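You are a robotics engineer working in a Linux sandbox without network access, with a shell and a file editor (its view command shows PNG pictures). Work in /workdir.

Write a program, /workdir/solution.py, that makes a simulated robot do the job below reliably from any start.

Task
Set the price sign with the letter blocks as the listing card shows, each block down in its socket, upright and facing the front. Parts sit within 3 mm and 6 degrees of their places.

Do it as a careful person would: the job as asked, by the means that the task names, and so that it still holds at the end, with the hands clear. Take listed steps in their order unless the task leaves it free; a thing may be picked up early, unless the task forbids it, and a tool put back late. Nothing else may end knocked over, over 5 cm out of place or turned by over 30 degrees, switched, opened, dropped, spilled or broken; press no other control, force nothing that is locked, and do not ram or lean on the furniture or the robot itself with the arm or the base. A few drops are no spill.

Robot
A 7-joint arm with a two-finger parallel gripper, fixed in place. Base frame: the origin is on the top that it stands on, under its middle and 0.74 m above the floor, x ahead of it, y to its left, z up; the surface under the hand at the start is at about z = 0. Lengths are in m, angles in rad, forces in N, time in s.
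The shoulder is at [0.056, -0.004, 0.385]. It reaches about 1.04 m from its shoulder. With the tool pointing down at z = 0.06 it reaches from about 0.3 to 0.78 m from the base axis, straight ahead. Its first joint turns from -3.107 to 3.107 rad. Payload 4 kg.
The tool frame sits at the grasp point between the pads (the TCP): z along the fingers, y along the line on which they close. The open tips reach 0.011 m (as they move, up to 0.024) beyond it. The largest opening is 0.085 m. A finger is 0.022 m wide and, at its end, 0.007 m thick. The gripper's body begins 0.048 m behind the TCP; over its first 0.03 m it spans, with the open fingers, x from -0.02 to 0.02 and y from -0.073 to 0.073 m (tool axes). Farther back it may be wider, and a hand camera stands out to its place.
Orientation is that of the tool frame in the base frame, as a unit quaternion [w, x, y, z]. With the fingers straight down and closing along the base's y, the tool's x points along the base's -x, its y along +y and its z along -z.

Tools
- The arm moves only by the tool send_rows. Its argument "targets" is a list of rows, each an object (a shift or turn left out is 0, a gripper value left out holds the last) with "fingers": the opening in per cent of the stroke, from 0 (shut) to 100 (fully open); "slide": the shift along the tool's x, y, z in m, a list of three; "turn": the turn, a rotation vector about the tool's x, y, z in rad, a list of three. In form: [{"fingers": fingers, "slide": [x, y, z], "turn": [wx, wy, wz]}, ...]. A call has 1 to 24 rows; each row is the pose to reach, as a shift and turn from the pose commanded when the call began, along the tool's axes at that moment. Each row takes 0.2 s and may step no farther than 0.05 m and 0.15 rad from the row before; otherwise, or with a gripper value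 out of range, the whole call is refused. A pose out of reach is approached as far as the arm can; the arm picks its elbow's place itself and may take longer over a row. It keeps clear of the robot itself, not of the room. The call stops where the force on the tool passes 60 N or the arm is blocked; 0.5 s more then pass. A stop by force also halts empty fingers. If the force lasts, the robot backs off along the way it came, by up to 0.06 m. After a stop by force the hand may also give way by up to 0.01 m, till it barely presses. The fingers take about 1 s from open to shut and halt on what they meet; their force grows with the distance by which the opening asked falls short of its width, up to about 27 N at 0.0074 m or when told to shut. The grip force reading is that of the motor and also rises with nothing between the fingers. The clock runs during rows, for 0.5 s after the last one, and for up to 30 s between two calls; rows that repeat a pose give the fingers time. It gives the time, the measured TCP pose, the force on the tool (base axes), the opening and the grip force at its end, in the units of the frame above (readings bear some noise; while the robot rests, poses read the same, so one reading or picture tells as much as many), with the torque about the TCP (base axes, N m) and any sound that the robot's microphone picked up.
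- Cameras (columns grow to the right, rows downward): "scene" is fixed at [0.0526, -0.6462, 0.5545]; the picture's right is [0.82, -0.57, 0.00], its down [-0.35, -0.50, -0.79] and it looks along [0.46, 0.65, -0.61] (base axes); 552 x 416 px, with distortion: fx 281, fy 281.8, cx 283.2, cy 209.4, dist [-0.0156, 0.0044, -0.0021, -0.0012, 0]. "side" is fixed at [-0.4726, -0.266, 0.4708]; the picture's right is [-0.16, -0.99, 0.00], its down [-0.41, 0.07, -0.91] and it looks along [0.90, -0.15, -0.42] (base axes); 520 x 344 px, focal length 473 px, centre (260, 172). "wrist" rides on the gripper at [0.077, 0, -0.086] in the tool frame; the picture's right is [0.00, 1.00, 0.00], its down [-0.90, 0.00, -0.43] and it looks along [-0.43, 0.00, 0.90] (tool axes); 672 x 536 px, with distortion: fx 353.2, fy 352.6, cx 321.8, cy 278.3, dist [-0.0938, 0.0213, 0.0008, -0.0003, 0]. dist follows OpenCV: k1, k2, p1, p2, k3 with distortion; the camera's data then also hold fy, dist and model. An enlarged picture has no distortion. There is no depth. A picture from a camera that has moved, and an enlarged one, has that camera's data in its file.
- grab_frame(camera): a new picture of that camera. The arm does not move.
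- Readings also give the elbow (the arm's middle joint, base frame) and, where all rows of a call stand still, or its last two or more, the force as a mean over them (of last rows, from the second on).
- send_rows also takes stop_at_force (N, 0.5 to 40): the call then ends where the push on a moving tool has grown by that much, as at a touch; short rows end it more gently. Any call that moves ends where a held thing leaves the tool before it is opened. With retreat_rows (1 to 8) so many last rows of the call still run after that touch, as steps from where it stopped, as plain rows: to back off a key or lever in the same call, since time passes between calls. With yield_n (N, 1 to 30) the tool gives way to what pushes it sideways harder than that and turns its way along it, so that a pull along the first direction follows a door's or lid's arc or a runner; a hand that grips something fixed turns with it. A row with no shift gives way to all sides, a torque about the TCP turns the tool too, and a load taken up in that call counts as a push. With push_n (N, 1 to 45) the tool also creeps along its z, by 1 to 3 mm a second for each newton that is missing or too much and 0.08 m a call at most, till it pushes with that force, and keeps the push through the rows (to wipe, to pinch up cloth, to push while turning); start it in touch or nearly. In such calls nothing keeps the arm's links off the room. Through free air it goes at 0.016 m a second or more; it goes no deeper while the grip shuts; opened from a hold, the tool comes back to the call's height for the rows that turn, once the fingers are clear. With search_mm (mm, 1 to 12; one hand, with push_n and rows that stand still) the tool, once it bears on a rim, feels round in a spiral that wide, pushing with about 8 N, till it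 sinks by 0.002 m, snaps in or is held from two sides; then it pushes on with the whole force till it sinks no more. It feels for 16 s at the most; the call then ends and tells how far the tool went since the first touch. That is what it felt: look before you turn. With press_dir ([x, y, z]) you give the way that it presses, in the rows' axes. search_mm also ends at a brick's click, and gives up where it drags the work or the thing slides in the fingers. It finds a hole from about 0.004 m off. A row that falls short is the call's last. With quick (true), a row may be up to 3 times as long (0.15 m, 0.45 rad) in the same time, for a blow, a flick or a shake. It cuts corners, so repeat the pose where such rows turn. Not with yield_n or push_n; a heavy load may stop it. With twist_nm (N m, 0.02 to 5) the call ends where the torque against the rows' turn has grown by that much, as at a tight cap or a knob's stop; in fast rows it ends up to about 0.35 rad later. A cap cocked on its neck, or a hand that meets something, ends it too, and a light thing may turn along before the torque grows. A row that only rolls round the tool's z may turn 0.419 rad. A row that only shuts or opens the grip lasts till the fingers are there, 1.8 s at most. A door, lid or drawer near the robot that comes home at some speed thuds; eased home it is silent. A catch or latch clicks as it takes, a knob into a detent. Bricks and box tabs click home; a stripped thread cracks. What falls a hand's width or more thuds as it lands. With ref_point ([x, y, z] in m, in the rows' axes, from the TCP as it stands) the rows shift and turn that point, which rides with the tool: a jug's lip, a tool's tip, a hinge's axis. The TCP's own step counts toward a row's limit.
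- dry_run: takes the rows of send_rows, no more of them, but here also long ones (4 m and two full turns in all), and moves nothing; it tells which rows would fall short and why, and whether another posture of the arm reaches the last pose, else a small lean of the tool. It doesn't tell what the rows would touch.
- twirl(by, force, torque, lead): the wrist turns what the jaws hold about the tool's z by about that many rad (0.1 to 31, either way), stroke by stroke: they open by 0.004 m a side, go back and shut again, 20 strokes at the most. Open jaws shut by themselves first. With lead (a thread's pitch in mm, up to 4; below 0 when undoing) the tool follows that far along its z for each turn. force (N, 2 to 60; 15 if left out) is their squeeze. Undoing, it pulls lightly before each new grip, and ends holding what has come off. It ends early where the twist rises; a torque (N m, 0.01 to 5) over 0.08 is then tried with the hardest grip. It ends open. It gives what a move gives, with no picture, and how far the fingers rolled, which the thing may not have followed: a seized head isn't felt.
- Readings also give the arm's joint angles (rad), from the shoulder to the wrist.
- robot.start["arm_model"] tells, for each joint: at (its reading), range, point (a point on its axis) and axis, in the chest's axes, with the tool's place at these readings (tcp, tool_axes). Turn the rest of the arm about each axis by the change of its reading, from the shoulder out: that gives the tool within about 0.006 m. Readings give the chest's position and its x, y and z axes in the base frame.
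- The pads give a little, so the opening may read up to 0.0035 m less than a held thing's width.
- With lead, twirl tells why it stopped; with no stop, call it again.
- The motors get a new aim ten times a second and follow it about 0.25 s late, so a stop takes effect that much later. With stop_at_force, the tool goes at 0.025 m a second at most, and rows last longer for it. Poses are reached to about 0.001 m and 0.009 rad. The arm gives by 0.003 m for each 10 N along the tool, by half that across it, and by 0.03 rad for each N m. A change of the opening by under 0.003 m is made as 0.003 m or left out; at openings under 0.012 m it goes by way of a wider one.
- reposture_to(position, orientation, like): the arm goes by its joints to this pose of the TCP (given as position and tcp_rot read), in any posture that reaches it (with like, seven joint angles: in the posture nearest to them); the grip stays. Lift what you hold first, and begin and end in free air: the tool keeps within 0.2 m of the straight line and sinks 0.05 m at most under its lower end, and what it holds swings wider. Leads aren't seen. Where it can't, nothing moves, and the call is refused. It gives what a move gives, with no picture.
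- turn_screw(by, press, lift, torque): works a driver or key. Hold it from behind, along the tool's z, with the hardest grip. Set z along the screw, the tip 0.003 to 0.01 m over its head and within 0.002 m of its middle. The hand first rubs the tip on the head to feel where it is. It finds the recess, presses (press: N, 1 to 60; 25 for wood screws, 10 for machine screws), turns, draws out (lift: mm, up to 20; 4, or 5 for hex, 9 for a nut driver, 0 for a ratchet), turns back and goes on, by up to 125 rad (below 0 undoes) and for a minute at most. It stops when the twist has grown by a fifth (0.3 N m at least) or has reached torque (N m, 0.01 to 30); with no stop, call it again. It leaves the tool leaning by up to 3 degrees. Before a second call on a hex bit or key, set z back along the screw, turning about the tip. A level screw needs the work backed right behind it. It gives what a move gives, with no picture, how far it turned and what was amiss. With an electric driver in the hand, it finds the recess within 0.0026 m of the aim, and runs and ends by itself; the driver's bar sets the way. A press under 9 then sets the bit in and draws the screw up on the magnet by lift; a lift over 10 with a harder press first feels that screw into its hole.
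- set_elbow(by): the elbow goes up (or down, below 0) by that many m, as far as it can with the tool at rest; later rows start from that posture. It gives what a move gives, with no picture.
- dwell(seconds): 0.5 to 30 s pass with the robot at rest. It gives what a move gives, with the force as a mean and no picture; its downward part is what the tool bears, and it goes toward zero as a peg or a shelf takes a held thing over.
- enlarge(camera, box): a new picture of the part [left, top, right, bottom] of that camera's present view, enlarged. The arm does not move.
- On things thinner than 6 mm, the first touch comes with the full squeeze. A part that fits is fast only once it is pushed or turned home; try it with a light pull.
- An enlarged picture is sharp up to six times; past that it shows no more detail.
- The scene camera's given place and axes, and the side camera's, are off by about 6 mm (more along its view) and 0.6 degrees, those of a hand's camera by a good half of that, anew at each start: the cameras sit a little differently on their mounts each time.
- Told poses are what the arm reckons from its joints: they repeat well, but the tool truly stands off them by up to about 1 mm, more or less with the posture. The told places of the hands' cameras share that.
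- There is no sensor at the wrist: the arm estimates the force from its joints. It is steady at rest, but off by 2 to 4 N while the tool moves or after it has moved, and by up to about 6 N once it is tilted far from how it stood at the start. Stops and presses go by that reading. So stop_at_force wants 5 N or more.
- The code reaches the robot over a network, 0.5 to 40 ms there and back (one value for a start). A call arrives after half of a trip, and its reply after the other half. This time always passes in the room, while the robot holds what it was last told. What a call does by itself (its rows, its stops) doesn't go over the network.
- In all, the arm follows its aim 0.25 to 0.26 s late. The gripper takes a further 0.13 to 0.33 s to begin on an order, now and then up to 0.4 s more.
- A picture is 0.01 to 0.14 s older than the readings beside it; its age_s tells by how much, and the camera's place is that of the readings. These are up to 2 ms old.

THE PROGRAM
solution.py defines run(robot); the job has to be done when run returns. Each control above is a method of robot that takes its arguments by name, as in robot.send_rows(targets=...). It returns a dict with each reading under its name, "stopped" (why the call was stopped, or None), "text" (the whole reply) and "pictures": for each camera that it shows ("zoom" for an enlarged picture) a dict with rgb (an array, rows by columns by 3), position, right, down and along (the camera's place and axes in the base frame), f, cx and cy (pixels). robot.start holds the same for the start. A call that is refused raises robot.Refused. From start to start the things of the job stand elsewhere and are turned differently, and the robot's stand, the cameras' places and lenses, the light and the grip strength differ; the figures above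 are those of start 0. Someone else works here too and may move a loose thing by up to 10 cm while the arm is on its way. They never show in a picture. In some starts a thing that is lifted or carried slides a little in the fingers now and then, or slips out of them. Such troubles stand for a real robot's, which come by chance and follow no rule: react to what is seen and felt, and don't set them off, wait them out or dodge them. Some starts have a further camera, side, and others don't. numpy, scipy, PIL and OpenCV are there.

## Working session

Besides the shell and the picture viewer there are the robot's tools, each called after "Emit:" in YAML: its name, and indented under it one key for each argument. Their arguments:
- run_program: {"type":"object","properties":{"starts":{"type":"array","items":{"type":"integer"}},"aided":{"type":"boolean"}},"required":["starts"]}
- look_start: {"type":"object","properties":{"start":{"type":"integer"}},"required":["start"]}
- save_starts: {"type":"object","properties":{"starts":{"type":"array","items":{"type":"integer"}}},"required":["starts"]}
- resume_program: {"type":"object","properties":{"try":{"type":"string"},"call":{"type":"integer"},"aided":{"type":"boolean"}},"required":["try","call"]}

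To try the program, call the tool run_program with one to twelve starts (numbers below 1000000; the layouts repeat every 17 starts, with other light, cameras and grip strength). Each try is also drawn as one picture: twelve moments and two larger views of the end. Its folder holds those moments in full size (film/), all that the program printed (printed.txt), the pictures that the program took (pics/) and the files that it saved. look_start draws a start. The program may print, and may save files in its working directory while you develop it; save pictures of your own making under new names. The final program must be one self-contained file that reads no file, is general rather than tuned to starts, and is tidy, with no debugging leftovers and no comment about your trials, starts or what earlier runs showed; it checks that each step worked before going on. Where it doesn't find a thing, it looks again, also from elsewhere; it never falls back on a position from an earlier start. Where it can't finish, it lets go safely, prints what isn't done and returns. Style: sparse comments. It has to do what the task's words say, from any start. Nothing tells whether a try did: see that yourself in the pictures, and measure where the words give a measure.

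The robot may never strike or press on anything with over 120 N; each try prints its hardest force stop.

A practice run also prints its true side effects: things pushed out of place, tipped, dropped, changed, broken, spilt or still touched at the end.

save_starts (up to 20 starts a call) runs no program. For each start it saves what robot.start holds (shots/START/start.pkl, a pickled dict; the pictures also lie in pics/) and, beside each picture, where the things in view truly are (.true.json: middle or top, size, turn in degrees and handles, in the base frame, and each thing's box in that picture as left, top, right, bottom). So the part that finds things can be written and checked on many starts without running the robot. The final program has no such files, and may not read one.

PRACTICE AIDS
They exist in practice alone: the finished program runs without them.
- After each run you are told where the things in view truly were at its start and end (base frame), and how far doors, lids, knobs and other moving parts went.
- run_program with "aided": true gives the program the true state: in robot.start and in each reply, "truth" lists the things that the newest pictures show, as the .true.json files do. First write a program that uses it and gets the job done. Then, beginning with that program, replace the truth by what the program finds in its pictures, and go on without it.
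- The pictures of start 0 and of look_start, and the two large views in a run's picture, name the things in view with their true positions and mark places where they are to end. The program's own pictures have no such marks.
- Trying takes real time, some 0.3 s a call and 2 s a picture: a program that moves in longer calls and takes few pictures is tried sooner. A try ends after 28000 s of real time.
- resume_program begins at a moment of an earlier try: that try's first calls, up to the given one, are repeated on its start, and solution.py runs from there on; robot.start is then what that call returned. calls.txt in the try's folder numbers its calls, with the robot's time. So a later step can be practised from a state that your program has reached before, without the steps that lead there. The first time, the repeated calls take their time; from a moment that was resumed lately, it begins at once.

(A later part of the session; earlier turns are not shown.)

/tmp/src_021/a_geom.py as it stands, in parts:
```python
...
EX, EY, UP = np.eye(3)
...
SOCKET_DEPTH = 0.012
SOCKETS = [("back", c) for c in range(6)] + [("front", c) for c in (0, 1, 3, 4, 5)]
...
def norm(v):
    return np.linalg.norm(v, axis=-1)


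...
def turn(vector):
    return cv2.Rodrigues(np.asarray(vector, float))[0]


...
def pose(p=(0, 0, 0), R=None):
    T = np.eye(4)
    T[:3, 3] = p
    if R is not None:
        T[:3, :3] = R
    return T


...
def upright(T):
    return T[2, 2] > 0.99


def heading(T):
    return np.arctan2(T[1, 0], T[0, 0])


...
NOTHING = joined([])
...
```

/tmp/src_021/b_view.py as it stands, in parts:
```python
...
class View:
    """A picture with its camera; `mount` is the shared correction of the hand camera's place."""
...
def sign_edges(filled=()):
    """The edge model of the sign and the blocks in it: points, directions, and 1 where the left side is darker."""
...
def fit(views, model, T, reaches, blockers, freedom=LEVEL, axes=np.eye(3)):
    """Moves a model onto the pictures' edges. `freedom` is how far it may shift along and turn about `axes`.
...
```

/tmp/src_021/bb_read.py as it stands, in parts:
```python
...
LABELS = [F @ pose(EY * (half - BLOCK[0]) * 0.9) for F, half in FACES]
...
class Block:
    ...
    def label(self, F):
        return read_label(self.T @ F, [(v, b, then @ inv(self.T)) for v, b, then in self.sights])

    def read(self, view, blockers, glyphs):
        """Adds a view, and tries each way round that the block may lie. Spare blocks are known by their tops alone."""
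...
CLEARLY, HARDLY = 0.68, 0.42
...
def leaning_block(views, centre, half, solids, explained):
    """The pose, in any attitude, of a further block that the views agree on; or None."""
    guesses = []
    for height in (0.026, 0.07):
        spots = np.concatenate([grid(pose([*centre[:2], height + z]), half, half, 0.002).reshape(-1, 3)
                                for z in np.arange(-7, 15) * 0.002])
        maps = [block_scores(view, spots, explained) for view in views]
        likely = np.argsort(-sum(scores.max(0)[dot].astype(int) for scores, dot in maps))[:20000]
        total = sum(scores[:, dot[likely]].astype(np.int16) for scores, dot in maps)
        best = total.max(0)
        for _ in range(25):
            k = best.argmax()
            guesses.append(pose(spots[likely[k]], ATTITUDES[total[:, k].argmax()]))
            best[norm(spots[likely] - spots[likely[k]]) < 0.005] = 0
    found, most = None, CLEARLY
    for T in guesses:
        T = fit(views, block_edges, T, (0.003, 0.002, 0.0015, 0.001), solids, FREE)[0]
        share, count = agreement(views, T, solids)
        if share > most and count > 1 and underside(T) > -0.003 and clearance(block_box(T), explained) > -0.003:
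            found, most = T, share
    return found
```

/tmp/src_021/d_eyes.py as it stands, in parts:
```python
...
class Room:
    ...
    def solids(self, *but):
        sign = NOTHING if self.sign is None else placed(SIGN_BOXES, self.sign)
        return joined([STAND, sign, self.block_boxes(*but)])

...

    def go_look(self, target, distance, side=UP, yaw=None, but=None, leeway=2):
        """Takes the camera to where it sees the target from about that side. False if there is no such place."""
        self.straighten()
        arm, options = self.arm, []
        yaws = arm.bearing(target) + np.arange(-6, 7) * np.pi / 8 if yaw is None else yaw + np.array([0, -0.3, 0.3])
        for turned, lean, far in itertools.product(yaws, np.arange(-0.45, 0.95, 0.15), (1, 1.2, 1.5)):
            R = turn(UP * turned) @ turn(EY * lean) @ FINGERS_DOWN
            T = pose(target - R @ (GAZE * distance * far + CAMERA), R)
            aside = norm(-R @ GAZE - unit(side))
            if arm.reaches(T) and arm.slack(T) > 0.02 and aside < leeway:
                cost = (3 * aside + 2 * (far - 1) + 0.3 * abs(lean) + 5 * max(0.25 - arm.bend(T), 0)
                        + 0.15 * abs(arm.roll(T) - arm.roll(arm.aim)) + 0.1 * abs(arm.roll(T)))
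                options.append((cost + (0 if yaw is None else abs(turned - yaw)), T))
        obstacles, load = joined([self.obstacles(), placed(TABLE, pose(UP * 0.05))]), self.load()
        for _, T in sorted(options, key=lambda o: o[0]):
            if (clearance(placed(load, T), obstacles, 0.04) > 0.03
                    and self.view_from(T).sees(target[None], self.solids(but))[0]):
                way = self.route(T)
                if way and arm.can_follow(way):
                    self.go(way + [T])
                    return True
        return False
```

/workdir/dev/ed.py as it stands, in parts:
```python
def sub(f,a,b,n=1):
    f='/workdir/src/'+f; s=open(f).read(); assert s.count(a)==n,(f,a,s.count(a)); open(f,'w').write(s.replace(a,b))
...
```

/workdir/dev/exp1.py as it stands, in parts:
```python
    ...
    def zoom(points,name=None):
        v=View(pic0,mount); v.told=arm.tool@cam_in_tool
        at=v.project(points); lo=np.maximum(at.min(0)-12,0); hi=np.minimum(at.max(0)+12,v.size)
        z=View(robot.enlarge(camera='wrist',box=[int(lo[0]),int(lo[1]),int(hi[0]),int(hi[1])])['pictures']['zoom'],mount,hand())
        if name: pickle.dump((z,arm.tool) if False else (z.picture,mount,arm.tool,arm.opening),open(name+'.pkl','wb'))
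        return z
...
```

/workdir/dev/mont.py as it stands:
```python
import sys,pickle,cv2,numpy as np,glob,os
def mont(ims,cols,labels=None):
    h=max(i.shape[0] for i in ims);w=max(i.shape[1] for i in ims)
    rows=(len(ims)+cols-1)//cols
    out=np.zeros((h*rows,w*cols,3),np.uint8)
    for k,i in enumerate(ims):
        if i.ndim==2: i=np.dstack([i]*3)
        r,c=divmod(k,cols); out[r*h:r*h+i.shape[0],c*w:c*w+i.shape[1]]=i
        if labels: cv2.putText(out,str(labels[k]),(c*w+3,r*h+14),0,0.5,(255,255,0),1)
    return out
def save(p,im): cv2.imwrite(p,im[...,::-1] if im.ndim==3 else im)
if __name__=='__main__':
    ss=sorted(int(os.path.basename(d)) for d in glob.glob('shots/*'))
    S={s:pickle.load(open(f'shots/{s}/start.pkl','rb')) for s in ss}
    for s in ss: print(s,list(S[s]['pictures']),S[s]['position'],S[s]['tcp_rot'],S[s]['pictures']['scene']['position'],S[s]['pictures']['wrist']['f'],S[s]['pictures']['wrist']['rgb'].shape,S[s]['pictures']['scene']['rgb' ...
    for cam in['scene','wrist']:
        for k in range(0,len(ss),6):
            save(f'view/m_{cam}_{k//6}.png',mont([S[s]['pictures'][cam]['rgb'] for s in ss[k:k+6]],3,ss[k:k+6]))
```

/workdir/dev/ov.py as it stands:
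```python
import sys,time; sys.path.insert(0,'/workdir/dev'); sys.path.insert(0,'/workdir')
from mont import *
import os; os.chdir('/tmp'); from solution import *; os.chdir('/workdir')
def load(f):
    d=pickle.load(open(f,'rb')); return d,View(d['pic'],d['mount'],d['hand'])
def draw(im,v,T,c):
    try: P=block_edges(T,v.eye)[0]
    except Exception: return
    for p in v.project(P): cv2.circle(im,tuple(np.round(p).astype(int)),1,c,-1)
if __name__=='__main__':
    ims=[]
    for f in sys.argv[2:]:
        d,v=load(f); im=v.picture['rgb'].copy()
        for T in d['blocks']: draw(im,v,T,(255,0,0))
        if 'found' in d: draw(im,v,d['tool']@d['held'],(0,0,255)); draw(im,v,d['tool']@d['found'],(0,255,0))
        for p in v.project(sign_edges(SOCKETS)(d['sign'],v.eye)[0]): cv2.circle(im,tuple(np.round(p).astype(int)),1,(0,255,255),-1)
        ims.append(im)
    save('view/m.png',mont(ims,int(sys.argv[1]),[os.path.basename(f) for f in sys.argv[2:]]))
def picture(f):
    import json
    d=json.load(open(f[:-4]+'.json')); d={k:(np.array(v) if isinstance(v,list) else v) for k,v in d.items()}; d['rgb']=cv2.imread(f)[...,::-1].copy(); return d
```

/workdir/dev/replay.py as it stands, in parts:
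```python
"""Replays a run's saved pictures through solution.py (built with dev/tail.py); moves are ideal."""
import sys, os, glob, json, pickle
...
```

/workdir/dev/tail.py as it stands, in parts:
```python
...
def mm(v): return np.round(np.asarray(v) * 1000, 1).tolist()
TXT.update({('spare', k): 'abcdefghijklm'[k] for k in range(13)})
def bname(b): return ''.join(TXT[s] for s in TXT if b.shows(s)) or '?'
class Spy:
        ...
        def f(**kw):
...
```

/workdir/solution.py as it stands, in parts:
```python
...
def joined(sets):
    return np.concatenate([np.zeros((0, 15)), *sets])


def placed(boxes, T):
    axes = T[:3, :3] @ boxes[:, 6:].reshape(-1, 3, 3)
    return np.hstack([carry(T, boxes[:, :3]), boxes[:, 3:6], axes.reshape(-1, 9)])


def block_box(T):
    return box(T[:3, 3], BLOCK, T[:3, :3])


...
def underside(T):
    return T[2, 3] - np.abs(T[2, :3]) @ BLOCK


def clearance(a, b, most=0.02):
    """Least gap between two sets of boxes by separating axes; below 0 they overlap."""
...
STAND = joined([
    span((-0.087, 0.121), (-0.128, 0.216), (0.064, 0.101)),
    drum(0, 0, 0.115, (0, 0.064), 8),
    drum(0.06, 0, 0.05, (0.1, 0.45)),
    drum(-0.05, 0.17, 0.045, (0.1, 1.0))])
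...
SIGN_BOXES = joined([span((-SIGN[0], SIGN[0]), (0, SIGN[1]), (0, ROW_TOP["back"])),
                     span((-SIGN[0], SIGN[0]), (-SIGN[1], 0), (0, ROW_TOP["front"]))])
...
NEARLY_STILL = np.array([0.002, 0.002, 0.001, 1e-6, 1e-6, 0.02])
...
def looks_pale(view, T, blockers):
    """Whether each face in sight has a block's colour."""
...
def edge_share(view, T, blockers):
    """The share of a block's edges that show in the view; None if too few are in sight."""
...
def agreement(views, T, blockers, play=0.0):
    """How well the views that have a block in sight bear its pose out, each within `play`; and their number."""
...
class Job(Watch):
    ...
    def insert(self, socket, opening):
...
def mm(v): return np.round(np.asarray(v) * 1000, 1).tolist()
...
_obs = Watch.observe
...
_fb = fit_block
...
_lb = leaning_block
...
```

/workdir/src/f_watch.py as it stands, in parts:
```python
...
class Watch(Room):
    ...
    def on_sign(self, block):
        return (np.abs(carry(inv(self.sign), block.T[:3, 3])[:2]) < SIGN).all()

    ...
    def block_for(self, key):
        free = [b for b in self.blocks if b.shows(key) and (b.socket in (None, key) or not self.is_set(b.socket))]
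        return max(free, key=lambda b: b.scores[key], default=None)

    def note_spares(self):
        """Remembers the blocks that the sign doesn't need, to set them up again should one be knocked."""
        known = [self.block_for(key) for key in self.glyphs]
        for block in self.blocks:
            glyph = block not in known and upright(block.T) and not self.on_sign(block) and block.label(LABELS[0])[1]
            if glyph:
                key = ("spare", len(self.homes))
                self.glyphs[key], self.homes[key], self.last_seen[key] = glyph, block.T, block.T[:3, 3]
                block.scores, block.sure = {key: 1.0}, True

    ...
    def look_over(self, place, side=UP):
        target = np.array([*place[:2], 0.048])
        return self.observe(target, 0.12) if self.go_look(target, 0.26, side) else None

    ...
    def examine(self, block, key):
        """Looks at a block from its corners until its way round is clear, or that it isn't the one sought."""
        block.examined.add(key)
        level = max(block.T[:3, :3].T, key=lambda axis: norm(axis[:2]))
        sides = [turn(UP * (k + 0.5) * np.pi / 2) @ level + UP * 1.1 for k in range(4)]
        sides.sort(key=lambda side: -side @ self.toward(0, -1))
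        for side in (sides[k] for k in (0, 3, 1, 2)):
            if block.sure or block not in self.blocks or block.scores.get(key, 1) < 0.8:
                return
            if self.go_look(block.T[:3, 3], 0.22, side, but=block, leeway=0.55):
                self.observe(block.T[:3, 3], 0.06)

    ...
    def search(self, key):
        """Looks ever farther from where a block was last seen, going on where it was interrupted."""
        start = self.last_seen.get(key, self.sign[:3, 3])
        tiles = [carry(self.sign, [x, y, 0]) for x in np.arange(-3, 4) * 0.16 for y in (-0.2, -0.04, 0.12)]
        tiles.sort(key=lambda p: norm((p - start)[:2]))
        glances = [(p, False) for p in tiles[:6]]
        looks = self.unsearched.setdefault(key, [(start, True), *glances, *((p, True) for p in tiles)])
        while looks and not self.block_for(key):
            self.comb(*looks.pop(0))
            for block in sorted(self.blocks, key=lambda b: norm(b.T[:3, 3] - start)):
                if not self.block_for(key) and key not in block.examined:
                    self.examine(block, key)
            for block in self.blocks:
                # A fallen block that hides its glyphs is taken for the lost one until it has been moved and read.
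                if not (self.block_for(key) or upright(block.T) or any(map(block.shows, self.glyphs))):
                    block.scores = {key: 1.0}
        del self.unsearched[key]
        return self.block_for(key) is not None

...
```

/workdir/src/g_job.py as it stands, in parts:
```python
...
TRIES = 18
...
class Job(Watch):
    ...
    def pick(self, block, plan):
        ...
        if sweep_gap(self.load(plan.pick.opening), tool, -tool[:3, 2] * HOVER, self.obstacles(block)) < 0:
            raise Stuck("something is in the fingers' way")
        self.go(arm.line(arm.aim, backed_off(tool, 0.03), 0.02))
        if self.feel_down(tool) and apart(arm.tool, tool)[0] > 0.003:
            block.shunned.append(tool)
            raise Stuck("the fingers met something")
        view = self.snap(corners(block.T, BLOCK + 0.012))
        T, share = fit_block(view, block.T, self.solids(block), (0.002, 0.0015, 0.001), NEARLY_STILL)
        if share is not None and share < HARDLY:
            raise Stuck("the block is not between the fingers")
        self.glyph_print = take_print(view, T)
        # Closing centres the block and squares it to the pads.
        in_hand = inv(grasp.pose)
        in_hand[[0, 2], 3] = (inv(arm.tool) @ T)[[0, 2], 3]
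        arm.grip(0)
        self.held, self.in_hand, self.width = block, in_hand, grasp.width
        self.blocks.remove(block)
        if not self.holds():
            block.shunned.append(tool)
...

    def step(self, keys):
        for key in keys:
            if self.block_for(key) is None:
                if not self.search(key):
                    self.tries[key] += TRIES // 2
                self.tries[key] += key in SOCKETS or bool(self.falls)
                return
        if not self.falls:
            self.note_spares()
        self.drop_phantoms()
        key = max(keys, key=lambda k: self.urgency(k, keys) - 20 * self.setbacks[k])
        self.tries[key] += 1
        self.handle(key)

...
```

View /workdir/view/m.png

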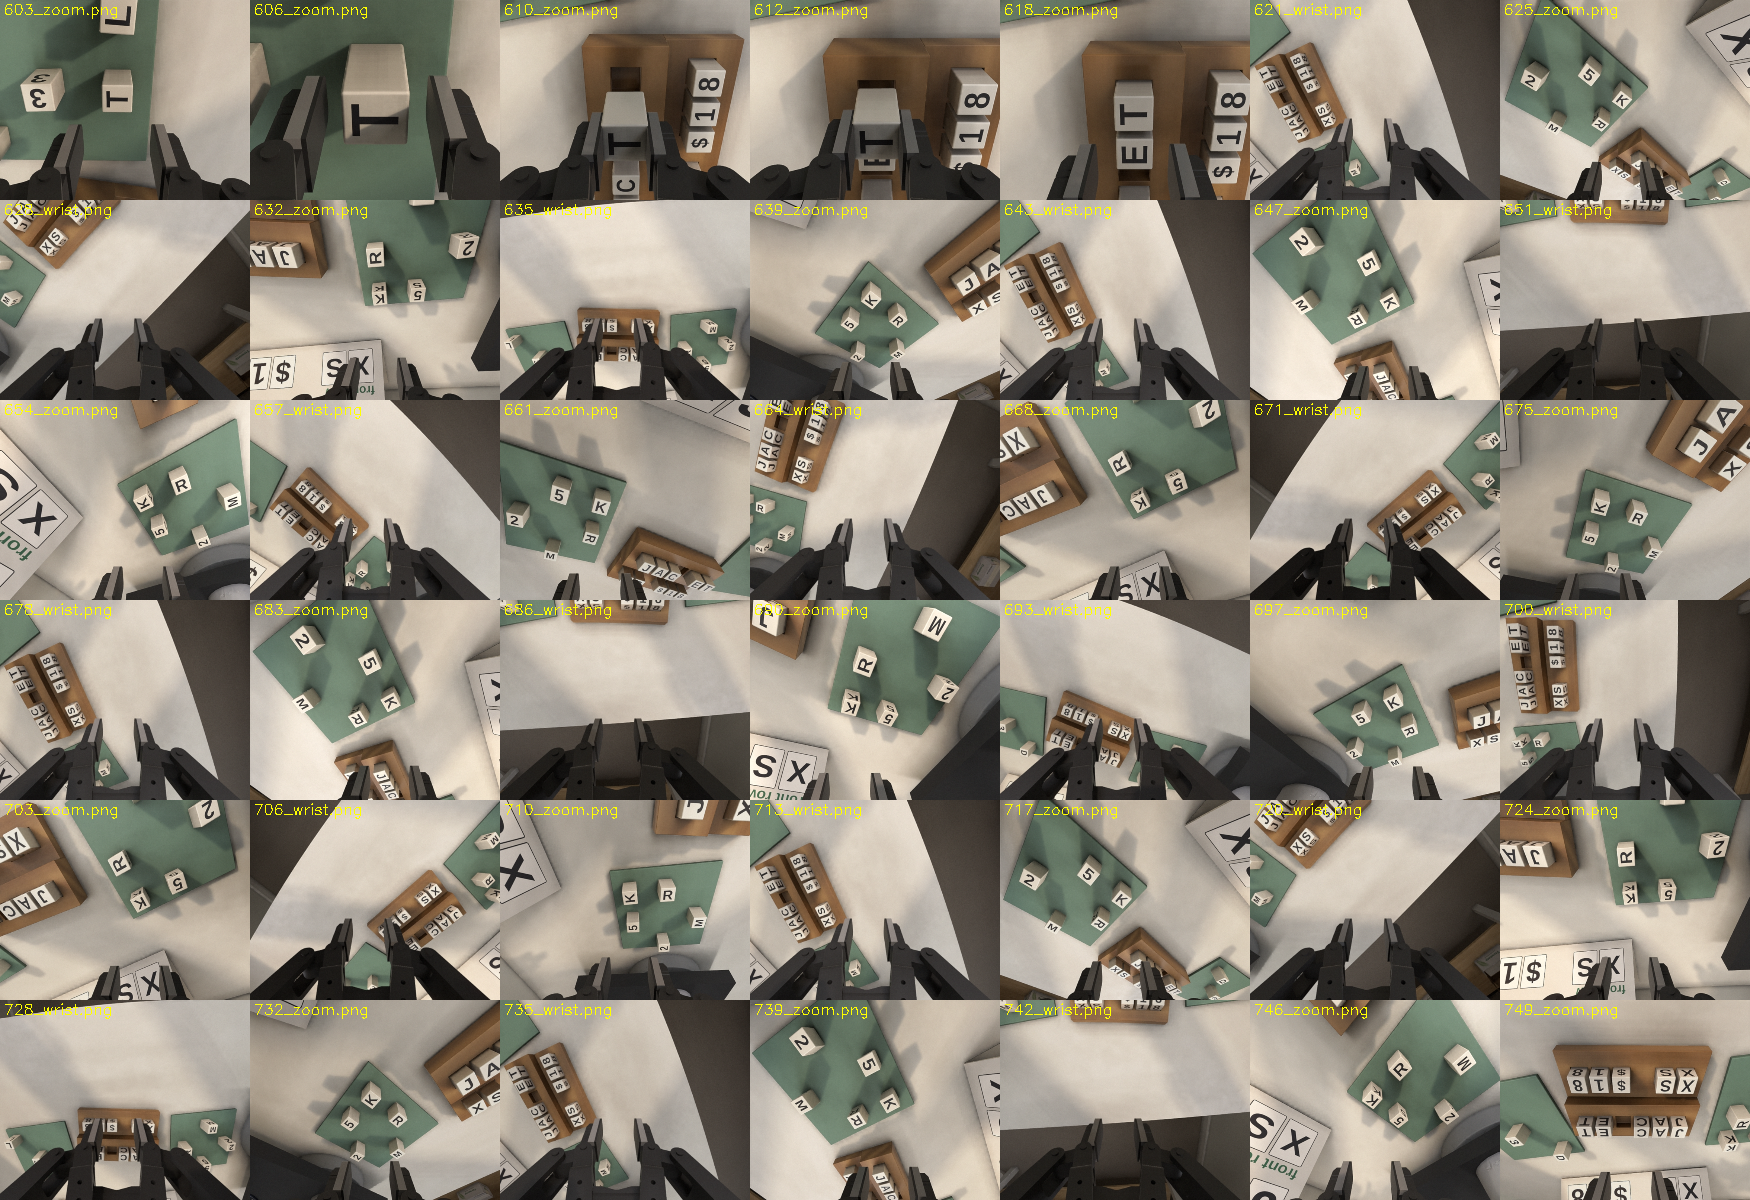

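```bash
cd /workdir; cat > dev/lean_dbg.py <<'EOF'
import sys; sys.path.insert(0,'/workdir/dev')
from ov import *
import solution as S
ds,views=zip(*(load(f'/tmp/replay/{n}_obs.pkl') for n in (390,393,396)))
d=ds[-1]; blocks=d['before']; sign=d['sign']
bb=joined(map(block_box,blocks)); solids=joined([STAND,placed(SIGN_BOXES,sign),bb])
ph=d['blocks'][-1]
for v in views:
    own=S._fb(v,ph,solids,freedom=NEARLY_STILL)[0]
    print('phantom',edge_share(v,ph,solids),edge_share(v,own,solids),looks_pale(v,ph,solids))
print(agreement(views,ph,solids,0.0022))
ag=S.agreement; out=[]
def spy(views,T,b,play=0):
    r=ag(views,T,b,play); out.append((r,T)); return r
S.agreement=spy
T=S._lb(views,d['centre'],0.11,solids,joined([STAND,bb]))
out.sort(key=lambda o:-o[0][0])
for r,T in out[:8]: print(np.round(r,2),S.mm(T[:3,3]),round(T[2,2],2),round(underside(T),4),round(clearance(block_box(T),bb),4),[(edge_share(v,T,solids),looks_pale(v,T,solids)) for v in views])
EOF
python3 dev/lean_dbg.py
```

```text
phantom 0.13418860741111696 0.13944581899867983 False
phantom 0.43857488545932266 0.6017053721374587 False
phantom 0.699277368279136 0.6986153746898077 True
(np.float64(0.11643589578163462), 3)
[0.73 2.  ] [504.8, -0.2, 29.1] 0.93 0.0052 0.0042 [(np.float64(0.6379436600953341), True), (None, False), (np.float64(1.0), True)]
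[0.32 3.  ] [572.2, 192.4, 87.3] 0.08 0.0729 0.02 [(np.float64(0.27998712848103235), True), (np.float64(0.42857142857142855), True), (np.float64(0.3801015705343277), True)]
[0.3 3. ] [569.9, 186.7, 95.0] 0.06 0.0812 0.02 [(np.float64(0.2217261353655467), True), (np.float64(0.4263834405158247), True), (np.float64(0.49609244484750054), True)]
[0.3 3. ] [553.2, 189.6, 95.9] 0.06 0.0812 0.02 [(np.float64(0.2116172482402852), True), (np.float64(0.5774459664006623), True), (np.float64(0.3537246624854478), True)]
[0.28 3.  ] [575.6, 193.8, 91.7] 0.12 0.0767 0.02 [(np.float64(0.319231002931557), True), (np.float64(0.25966802948997136), True), (np.float64(0.3430168629875259), True)]
[0.28 3.  ] [570.6, 188.3, 91.6] 0.09 0.0777 0.02 [(np.float64(0.19002187364394701), True), (np.float64(0.45963540117418955), True), (np.float64(0.43353672393612447), True)]
[0.27 3.  ] [571.4, 192.3, 98.3] 0.05 0.0855 0.02 [(np.float64(0.21003825400793363), True), (np.float64(0.4020038390206912), True), (np.float64(0.39820040046932204), True)]
[0.27 3.  ] [579.3, 193.8, 97.2] 0.06 0.0802 0.02 [(np.float64(0.22087735827598307), True), (np.float64(0.31739742320681374), True), (np.float64(0.42944882508544696), True)]
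```

```bash
cd /workdir; timeout 500 python3 dev/replay.py 024_start210 210 284 > /tmp/rp.txt 2>&1; grep -v -E "  hold|  pre|release|note_spares|STRAIGHTEN|DRY" /tmp/replay/log.txt | cut -c1-200 | uniq | head -70
```

```text
  22.5 #14 find_sign -> ([480.1, 21.7, 0.0], np.float64(0.7), [-2.0, -4.7, 4.0])
  30.0 #24 observe [243.0, 28.4, 48.0] gone [] new ?~(242,-31,27)0.71 ?~(179,29,27)0.69 J(241,30,27)1.00 E(180,-32,27)1.00 ?~(303,32,27)0.69 S~(178,91,27)1.00 K(302,94,27)1.00 $~(304,-30,27)1.00 ?~(24
  39.6 #30 observe [722.3, 10.2, 48.0] gone [] new ?~(724,10,27)0.78 A(662,4,27)1.00 C(718,72,27)1.00 1(779,78,27)1.00 X~(786,17,27)1.00 ?~(792,-45,27)0.59 T(730,-51,27)1.00 ?~(656,66,27)0.72 8~(669,-
  50.6 #36 examine X X [785.6, 16.4, 27.0] -> X True 1.0 True
  57.6 #39 examine $ $ [303.6, -30.7, 27.0] -> $ True 1.0 True
  65.0 #42 examine 8 8 [667.7, -57.4, 27.0] -> 8 True 1.0 True
  69.0 #43 pick 1 to [525, -12, 29] up c0.62 tilt 7>8 roll -2>97 w24
  99.9 #62 pick E to [525, 56, 50] up c1.64 tilt 30>30 roll 7>65 w24
 126.8 #78 OFF 097_zoom.png [0.053 0.007]
 126.8 #79 observe [525.2, 55.5, 50.6] gone [] new ?~(526,79,63)-0.18
 126.8 #79 DIVERGE 82 enlarge dry_run
 140.6 #82 DIVERGE 82 enlarge dry_run
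 140.6 #82 STUCK step no free place to set a block down
 140.6 #82 DIVERGE 82 enlarge dry_run
 140.6 #82 STUCK step no free place to set a block down
 140.6 #82 DIVERGE 82 enlarge dry_run
 140.6 #82 STUCK step no free place to set a block down
 140.6 #82 DIVERGE 82 enlarge dry_run
 140.6 #82 STUCK step no free place to set a block down
 140.6 #82 DIVERGE 82 enlarge dry_run
 140.6 #82 STUCK step no free place to set a block down
 140.6 #82 DIVERGE 82 enlarge dry_run
 140.6 #82 STUCK step no grasp for the block
 140.6 #82 DIVERGE 82 enlarge dry_run
 140.6 #82 STUCK step no grasp for the block
 140.6 #82 DIVERGE 82 enlarge dry_run
 140.6 #82 STUCK step no free place to set a block down
 140.6 #82 DIVERGE 82 enlarge dry_run
 140.6 #82 STUCK step no free place to set a block down
 140.6 #82 DIVERGE 82 enlarge dry_run
 140.6 #82 STUCK step no grasp for the block
 140.6 #82 DIVERGE 82 enlarge dry_run
 140.6 #82 STUCK step no grasp for the block
 140.6 #82 DIVERGE 82 enlarge dry_run
 140.6 #82 STUCK step no free place to set a block down
 140.6 #82 DIVERGE 82 enlarge dry_run
 140.6 #82 STUCK step no free place to set a block down
 140.6 #82 DIVERGE 82 enlarge dry_run
 140.6 #82 STUCK step no free place to set a block down
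 140.6 #82 DIVERGE 82 enlarge dry_run
 140.6 #82 STUCK step no free place to set a block down
 140.6 #82 DIVERGE 82 enlarge dry_run
 140.6 #82 STUCK step no free place to set a block down
 140.6 #82 DIVERGE 82 enlarge dry_run
 140.6 #82 STUCK step no free place to set a block down
 140.6 #82 DIVERGE 82 enlarge dry_run
 140.6 #82 STUCK step no free place to set a block down
 140.6 #82 DIVERGE 82 enlarge dry_run
 140.6 #82 STUCK step no grasp for the block
 140.6 #82 DIVERGE 82 enlarge dry_run
 140.6 #82 STUCK step no grasp for the block
 140.6 #82 DIVERGE 82 enlarge dry_run
 140.6 #82 STUCK step no free place to set a block down
 140.6 #82 DIVERGE 82 enlarge dry_run
 140.6 #82 STUCK step no free place to set a block down
 140.6 #82 DIVERGE 82 enlarge dry_run
 140.6 #82 STUCK step no free place to set a block down
 140.6 #82 DIVERGE 82 enlarge dry_run
 140.6 #82 STUCK step no free place to set a block down
 140.6 #82 DIVERGE 82 enlarge dry_run
 140.6 #82 STUCK step no free place to set a block down
 140.6 #82 DIVERGE 82 enlarge dry_run
 140.6 #82 STUCK step no free place to set a block down
 140.6 #82 DIVERGE 82 enlarge dry_run
 140.6 #82 STUCK step no free place to set a block down
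 140.6 #82 DIVERGE 82 enlarge dry_run
 140.6 #82 STUCK step no grasp for the block
 140.6 #82 DIVERGE 82 enlarge dry_run
 140.6 #82 STUCK step no grasp for the block
 140.6 #82 DIVERGE 82 enlarge dry_run
```

```bash
cd /workdir; PYTHONPATH=dev python3 - <<'EOF'
from ed import *
sub('d_eyes.py','yaw=None, but=None, leeway=2','yaw=None, but=(), leeway=2')
sub('d_eyes.py','self.solids(but))[0]','self.solids(*but))[0]')
sub('f_watch.py','but=block, leeway','but=[block], leeway')
sub('f_watch.py','self.go_look(target, 0.26, side) else None','self.go_look(target, 0.26, side, but=self.blocks) else None')
sub('f_watch.py','''            glyph = block not in known and upright(block.T) and not self.on_sign(block) and block.label(LABELS[0])[1]
            if glyph:
                key = ("spare", len(self.homes))
''','''            standing = upright(block.T) and not self.on_sign(block)
            glyph = standing and block not in known and len(block.sights) > 1 and block.label(LABELS[0])[1]
            if glyph:
                key = ("spare", len(self.last_seen))
''')
sub('f_watch.py','''        glances = [(p, False) for p in tiles[:6]]
        looks = self.unsearched.setdefault(key, [(start, True), *glances, *((p, True) for p in tiles)])
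''','''        glances = [(p, False) for p in tiles[:6]]
        stares = [(p, True) for p in (tiles if key in SOCKETS else tiles[:3])]
        looks = self.unsearched.setdefault(key, [(start, True), *glances, *stares])
''')
sub('bb_read.py','''        if share > most and count > 1 and underside(T) > -0.003 and clearance(block_box(T), explained) > -0.003:
            found, most = T, share
''','''        sunk = underside(T) < -0.003 or clearance(block_box(T), solids) < -SOCKET_DEPTH - 0.003
        if share > most and count > 1 and not sunk and clearance(block_box(T), explained) > -0.003:
            found, most = T, share
''')
sub('g_job.py','''        if share is not None and share < HARDLY:
            raise''','''        if share is not None and share < HARDLY:
            self.blocks.remove(block)
            raise''')
sub('g_job.py','''    def step(self, keys):
        for key in keys:
            if self.block_for(key) is None:
                if not self.search(key):
                    self.tries[key] += TRIES // 2
                self.tries[key] += key in SOCKETS or bool(self.falls)
                return
''','''    def seek(self, key):
        found = self.search(key)
        if key in SOCKETS or self.falls:
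            self.tries[key] += 1 if found else TRIES // 2
        elif not found:
            # With nothing fallen, a spare block that is gone is not the robot's doing.
            del self.glyphs[key], self.homes[key]

    def step(self, keys):
        for key in keys:
            if self.block_for(key) is None:
                return self.seek(key)
''')
s=open('dev/tail.py').read()
s=s.replace("TXT.update({('spare', k): 'abcdefghijklm'[k] for k in range(13)})","TXT.update({('spare', k): 'abcdefghijklmnopqrstuvwxyz'[(k - 11) % 26] for k in range(40)})")
open('dev/tail.py','w').write(s)
EOF
awk 'length>120' src/*.py; grep -n "go_look" src/*.py
```

```text
src/d_eyes.py:98:    def go_look(self, target, distance, side=UP, yaw=None, but=(), leeway=2):
src/f_watch.py:84:            if self.go_look(self.sign[:3, 3] + UP * 0.045, 0.23, self.toward(0, back), heading(self.sign) + yaw):
src/f_watch.py:109:                    self.go_look(self.sign[:3, 3] + UP * 0.045, 0.38)
src/f_watch.py:115:            if self.go_look(self.sign[:3, 3] + UP * 0.045, distance, self.toward(x, y)):
src/f_watch.py:137:            if self.go_look(carry(self.sign, [x, 0.26, 0.11]), distance, self.toward(0, -1.25),
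src/f_watch.py:150:        self.go_look(self.sign[:3, 3] + UP * 0.045, 0.45, self.toward(0, -0.2), heading(self.sign) - np.pi / 2)
src/f_watch.py:159:        return self.observe(target, 0.12) if self.go_look(target, 0.26, side, but=self.blocks) else None
src/f_watch.py:208:            if self.go_look(block.T[:3, 3], 0.22, side, but=[block], leeway=0.55):
src/f_watch.py:261:            if spots and self.go_look(carry(self.sign, [0, -0.17, 0.045]), 0.28, self.toward(x, 0)):
src/g_job.py:310:        if self.go_look(self.sign[:3, 3] + UP * 0.05, 0.26, self.toward(0, -0.7), heading(self.sign) - np.pi / 2):
```

```bash
cd /workdir; sed -n 62,104p runs/024_start210/calls.txt | awk '{printf "%s:%s:%s ", $1,$2,substr($4,1,4)}'; python3 - <<'EOF'
import sys,glob; sys.path.insert(0,'dev')
from mont import *
import cv2
fs=sorted([f for f in glob.glob('runs/024_start210/pics/*.png') if 78<=int(f.split('/')[-1].split('_')[0])<=125],key=lambda f:int(f.split('/')[-1].split('_')[0]))[:10]
ims=[cv2.resize(cv2.imread(f)[...,::-1],(400,320)) for f in fs]
save('view/m.png',mont(ims,5,[f.split('/')[-1] for f in fs]))
EOF
grep -E "hold|pre" /tmp/replay/log.txt | head
```

```text
62:99.9:dry_ 63:104.0:send 64:104.0:enla 65:106.0:send 66:108.2:send 67:108.2:enla 68:109.5:send 69:111.4:send 70:115.7:send 71:115.7:enla 72:118.1:send 73:118.1:enla 74:119.5:send 75:120.8:send 76:122.2:send 77:125.3:send 78:126.8:send 79:126.8:enla 80:137.4:send 81:138.9:send 82:140.6:send 83:140.6:enla 84:143.7:dry_ 85:147.8:send 86:147.8:enla 87:149.8:send 88:151.9:send 89:151.9:enla 90:153.2:send 91:155.1:send 92:157.2:send 93:157.2:enla 94:159.6:send 95:159.6:enla 96:161.0:send 97:162.3:send 98:164.3:send 99:165.4:send 100:167.2:send 101:167.2:enla 102:170.8:dry_ 103:172.9:send 104:172.9:enla   85.3 #53   hold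 d [-0.0, 1.0, -0.2] rot [-2.8, -0.0, 12.0]  
  88.5 #55   hold d [0.1, 0.7, 0.6] rot [0.6, -0.0, 2.9]  
 115.7 #71   hold d [-0.0, 0.3, 0.1] rot [-0.1, 0.0, 2.2]  
 118.1 #73   hold d [-0.0, -0.4, -0.4] rot [0.4, 0.0, -1.2]  
```

View /workdir/view/m.png

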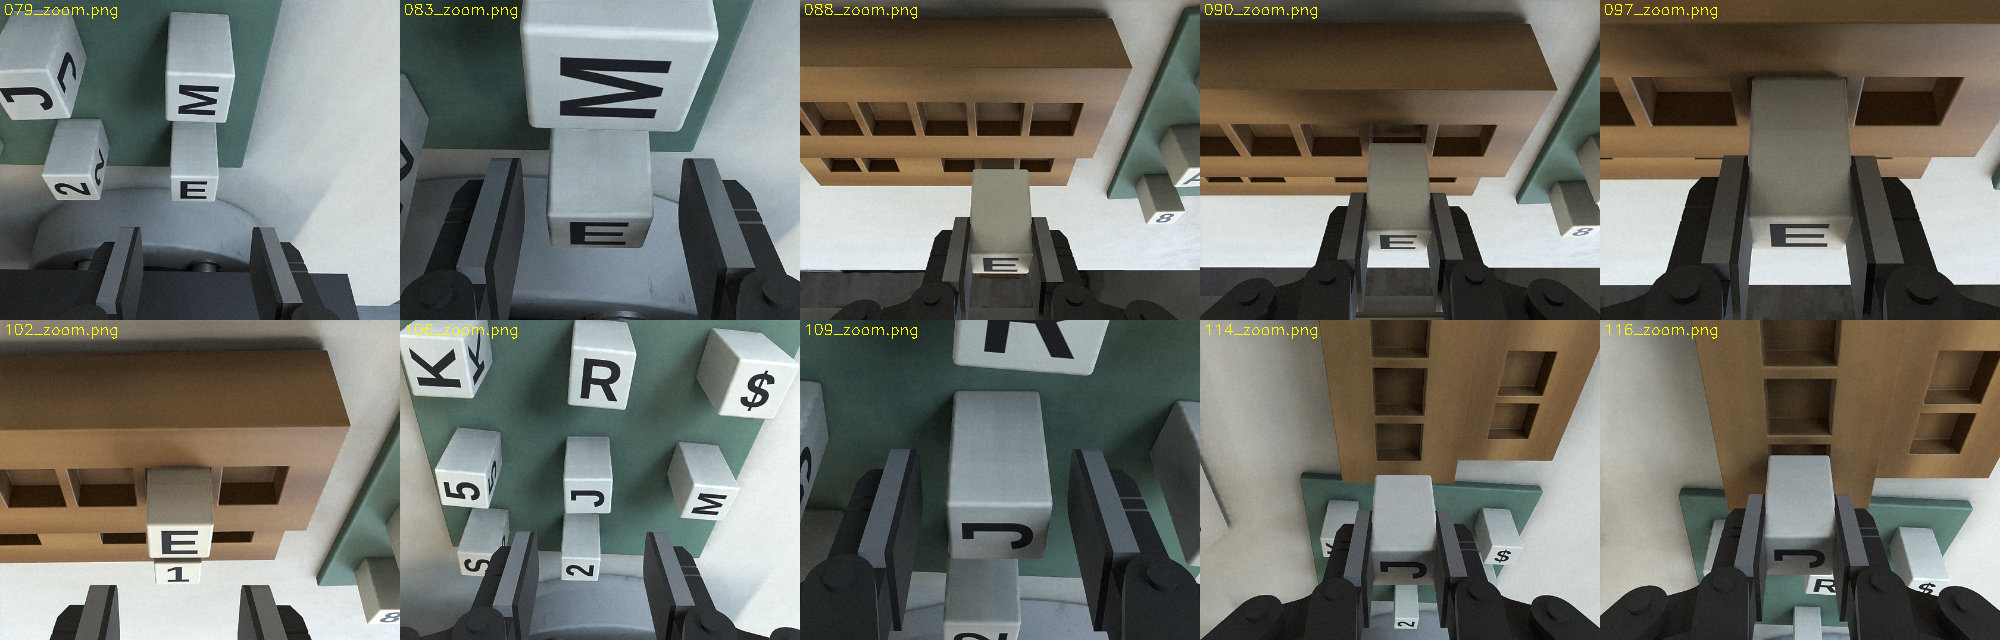

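```bash
cd /workdir; cat > dev/track.py <<'EOF'
import sys,glob; sys.path.insert(0,'/workdir/dev')
from ov import *
d=pickle.load(open('/tmp/replay/024_obs.pkl','rb')); sign=d['sign']; mount=d['mount']
fs=sorted([f for f in glob.glob(f'runs/{sys.argv[1]}/pics/*zoom.png')],key=lambda f:int(f.split('/')[-1].split('_')[0]))
for f in fs:
    v=View(picture(f),mount)
    if norm((v.eye-sign[:3,3])[:2])>0.16: continue
    T,share,n=fit([v],sign_edges(),sign,(0.006,0.003,0.0015,0.001),NOTHING)
    if share>0.4 and n>60:
        sign=T; print(f.split('/')[-1][:3],np.round(T[:2,3]*1e3,1),round(np.degrees(heading(T)),1),round(share,2),end=' | ')
EOF
python3 dev/track.py 024_start210; echo; awk '{d=$2-p; p=$2; if(d>4.6) printf "%s:%s:%s(%.1f) ", $1,$2,substr($4,1,4),d}' runs/024_start210/calls.txt
```

```text
009 [480.   21.6] 0.7 1.0 | 013 [480.1  21.7] 0.7 1.0 | 016 [480.   21.8] 0.7 1.0 | 066 [480.2  21.6] 0.7 0.94 | 068 [480.1  21.5] 0.6 0.84 | 075 [479.9  21.6] 0.7 0.89 | 088 [480.7  21.3] 0.7 0.93 | 090 [480.7  21.6] 0.6 0.85 | 097 [480.6  21.5] 0.6 0.73 | 114 [479.   29.6] 4.9 0.95 | 116 [478.9  29.6] 4.9 0.84 | 123 [478.8  29.5] 4.9 0.89 | 134 [478.6  29.4] 4.9 0.92 | 136 [478.5  29.4] 4.9 0.6 | 144 [478.4  29.3] 4.8 0.72 | 182 [478.2  29.6] 5.0 0.78 | 184 [478.6  29.6] 5.0 0.67 | 191 [478.2  29.4] 4.8 0.78 | 202 [478.5  29.1] 4.9 0.67 | 204 [478.4  28.9] 4.9 0.63 | 211 [478.4  29.2] 4.9 0.64 | 221 [478.4  28.7] 4.9 0.65 | 225 [478.5  28.7] 4.9 0.59 | 231 [478.3  28.6] 4.9 0.63 | 242 [478.8  29.9] 5.1 0.68 | 244 [478.7  29.8] 4.9 0.68 | 252 [478.7  29.7] 4.8 0.72 | 262 [479.   29.4] 4.8 0.63 | 264 [478.8  29.4] 4.9 0.58 | 272 [478.8  29.1] 4.9 0.64 | 283 [479.   29.4] 4.9 0.6 | 285 [478.8  29.2] 4.8 0.54 | 292 [478.9  29. ] 4.9 0.58 | 303 [478.8  28.9] 4.9 0.55 | 305 [478.7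  28.7] 5.1 0.6 | 311 [478.8  28.9] 4.9 0.61 | 323 [478.1  29.1] 4.8 0.6 | 
4:10.4:repo(8.0) 38:57.6:send(4.6) 80:137.4:send(10.6) 137:222.2:send(4.7) 140:231.5:dry_(8.0) 
```

```bash
cd /workdir; cat > /tmp/t.py <<'EOF'
import sys,glob; sys.path.insert(0,'/workdir/dev')
from ov import *
d=pickle.load(open('/tmp/replay/024_obs.pkl','rb')); sign=d['sign']; mount=d['mount']
new=pose([0.479,0.0296,0],turn(UP*np.radians(4.9)))
for n in ('088','090','097','102'):
    v=View(picture(f'runs/024_start210/pics/{n}_zoom.png'),mount)
    print(n,np.round(v.eye*1e3,1),[ (np.round(r[0][:2,3]*1e3,1).tolist(),round(r[1],2),r[2]) for r in (fit([v],sign_edges(),S,(0.002,0.001),NOTHING) for S in (sign,new))], np.round(v.told[:3,2],3))
EOF
python3 /tmp/t.py; grep -h PUSH runs/01[789]*/log.txt runs/02*/log.txt | grep -v "PUSH None" | wc -l;  grep -h "release" runs/01[789]*/log.txt runs/02*/log.txt | wc -l; grep -A3 -E "PUSH [0-9]" runs/01[789]*/log.txt runs/02*/log.txt | cut -c1-170 | head -50
```

```text
088 [520.6 175.9 161.4] [([480.7, 21.3], np.float64(0.93), 275), ([477.6, 29.4], np.float64(0.4), 275)] [ 0.014 -0.822 -0.569]
090 [520.5 175.5 129.4] [([480.7, 21.6], np.float64(0.85), 229), ([479.0, 28.7], np.float64(0.36), 235)] [ 0.012 -0.822 -0.569]
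097 [521.6 175.8 118.7] [([480.7, 21.4], np.float64(0.72), 155), ([478.4, 30.2], np.float64(0.27), 129)] [ 0.012 -0.825 -0.566]
102 [506.2 217.3 160.5] [([481.1, 20.5], np.float64(0.18), 204), ([479.1, 29.2], np.float64(0.85), 204)] [ 0.063 -0.823 -0.564]
22
631
runs/017_start29/log.txt: 560.1 #343 PUSH 4 [527.8, 17.6, 81.1] [-2.7, -0.4, 0.9]
runs/017_start29/log.txt- 560.1 #343 release off [-0.6, -1.3, -0.3]
runs/017_start29/log.txt- 562.9 #347 pick J to [409, 22, 51] up c1.04 tilt 22>22 roll 1>-9 w24
runs/017_start29/log.txt- 572.8 #352   pre [2.6, 0.7, 25.7] true [3.2, 0.6, 25.8] up [-378.8, -0.6, -925.5]
--
runs/017_start51/log.txt: 263.2 #161 PUSH 4 [339.5, -450.8, 64.7] [0.1, 0.5, 2.3]
runs/017_start51/log.txt- 263.2 #161 release off [0.4, -4.2, 0.2]
runs/017_start51/log.txt- 266.1 #164 note_spares -> [('a', [514.0, -487.0]), ('b', [520.0, -575.0]), ('c', [508.0, -401.0]), ('d', [210.0, -182.0]), ('e', [123.0, -186.0]
runs/017_start51/log.txt- 266.1 #165 pick K to [340, -358, 51] up c0.44 tilt 8>8 roll -5>9 w24
--
runs/018_start35/log.txt: 186.5 #104 PUSH 4 [409.8, 17.2, 72.6] [-1.2, -2.2, 1.1]
runs/018_start35/log.txt- 186.5 #104 release off [-2.1, -1.0, -0.0]
runs/018_start35/log.txt- 189.4 #107 note_spares -> [('a', [173.0, 17.0]), ('b', [297.0, 4.0]), ('c', [229.0, -51.0]), ('d', [241.0, 72.0]), ('e', [715.0, 22.0]), ('f', [
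runs/018_start35/log.txt- 189.4 #108 pick S to [448, -44, 29] up c1.83 tilt 30>30 roll -20>13 w24
--
runs/018_start35/log.txt: 403.2 #252 PUSH 4 [550.0, 48.1, 77.2] [-3.4, -0.7, 2.2]
runs/018_start35/log.txt- 403.2 #252 release off [-0.8, -0.7, -0.2]
runs/018_start35/log.txt- 406.1 #255 inspect 
runs/018_start35/log.txt- 410.6 #258 END real 502
--
runs/018_start37/log.txt: 162.5 #93 PUSH 4 [519.1, 32.8, 77.7] [0.7, 0.8, 1.0]
runs/018_start37/log.txt- 162.5 #93 release off [0.5, 3.3, -0.4]
runs/018_start37/log.txt- 165.4 #96 note_spares -> [('a', [181.0, 23.0]), ('b', [305.0, 24.0]), ('c', [244.0, 85.0]), ('d', [243.0, -39.0]), ('e', [725.0, 19.0]), ('f', [
runs/018_start37/log.txt- 165.4 #97 pick J to [404, 0, 51] up c0.69 tilt 15>15 roll -1>8 w24
--
runs/018_start38/log.txt: 156.1 #95 PUSH 4 [403.1, -6.7, 75.9] [0.6, 0.6, 0.4]
runs/018_start38/log.txt- 156.1 #95 release off [-1.6, 1.3, -0.4]
runs/018_start38/log.txt- 159.0 #98 note_spares -> [('a', [786.0, -49.0]), ('b', [722.0, 11.0]), ('c', [657.0, 70.0]), ('d', [236.0, -38.0]), ('e', [170.0, 22.0]), ('f', 
runs/018_start38/log.txt- 159.0 #99 pick S to [430, -74, 29] up c1.82 tilt 30>30 roll -17>9 w24
--
runs/018_start38/log.txt: 192.8 #117 PUSH 4 [435.5, -74.7, 52.7] [0.6, 1.2, 0.6]
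runs/018_start38/log.txt- 192.8 #117 release off [-3.0, -0.5, -0.1]
runs/018_start38/log.txt- 195.7 #120 note_spares -> [('a', [786.0, -49.0]), ('b', [722.0, 11.0]), ('c', [657.0, 70.0]), ('d', [236.0, -38.0]), ('e', [171.0, 22.0]), ('f',
runs/018_start38/log.txt- 195.7 #121 pick X to [400, -75, 30] up c1.09 tilt 8>7 roll -1>16 w24
--
runs/018_start39/log.txt: 170.6 #101 PUSH 4 [401.7, 32.9, 75.0] [-0.6, -0.4, 1.1]
runs/018_start39/log.txt- 170.6 #101 release off [-1.5, 0.3, 0.2]
runs/018_start39/log.txt- 173.5 #104 note_spares -> [('a', [173.0, 25.0]), ('b', [231.0, -40.0]), ('c', [237.0, 84.0]), ('d', [296.0, 20.0]), ('e', [724.0, 24.0]), ('f', 
runs/018_start39/log.txt- 173.5 #105 pick S to [432, -33, 29] up c1.83 tilt 30>30 roll -20>7 w24
--
runs/019_start102/log.txt: 405.2 #267 PUSH 4 [363.0, -377.4, 77.4] [1.9, 1.1, 0.8]
runs/019_start102/log.txt- 405.2 #267 release off [-1.7, 0.1, -0.1]
runs/019_start102/log.txt- 408.5 #270 inspect 
runs/019_start102/log.txt- 413.2 #273 END real 388
--
runs/019_start49/log.txt: 105.6 #62 PUSH 4 [527.6, 54.6, 76.9] [0.0, 2.1, -0.4]
runs/019_start49/log.txt- 105.6 #62 release off [0.5, 1.2, 0.1]
runs/019_start49/log.txt- 108.5 #65 note_spares -> [('a', [243.0, -42.0]), ('b', [177.0, 16.0]), ('c', [301.0, 24.0]), ('d', [236.0, 82.0]), ('e', [719.0, 10.0]), ('f', [
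runs/019_start49/log.txt- 108.5 #66 pick 1 to [516, -24, 29] up c0.58 tilt 7>7 roll -13>89 w24
--
```

```bash
cd /workdir; ls runs/024_start210/film; python3 - <<'EOF'
import cv2
im=cv2.imread('runs/024_start210/film.png'); print(im.shape)
cv2.imwrite('view/m.png',cv2.resize(im[600:,640:],None,fx=2,fy=2,interpolation=cv2.INTER_CUBIC))
EOF
```

```text
00_0s.png
01_25s.png
02_41s.png
03_69s.png
04_91s.png
05_122s.png
06_157s.png
07_200s.png
08_249s.png
09_310s.png
10_365s.png
11_439s.png
(1000, 1280, 3)
```

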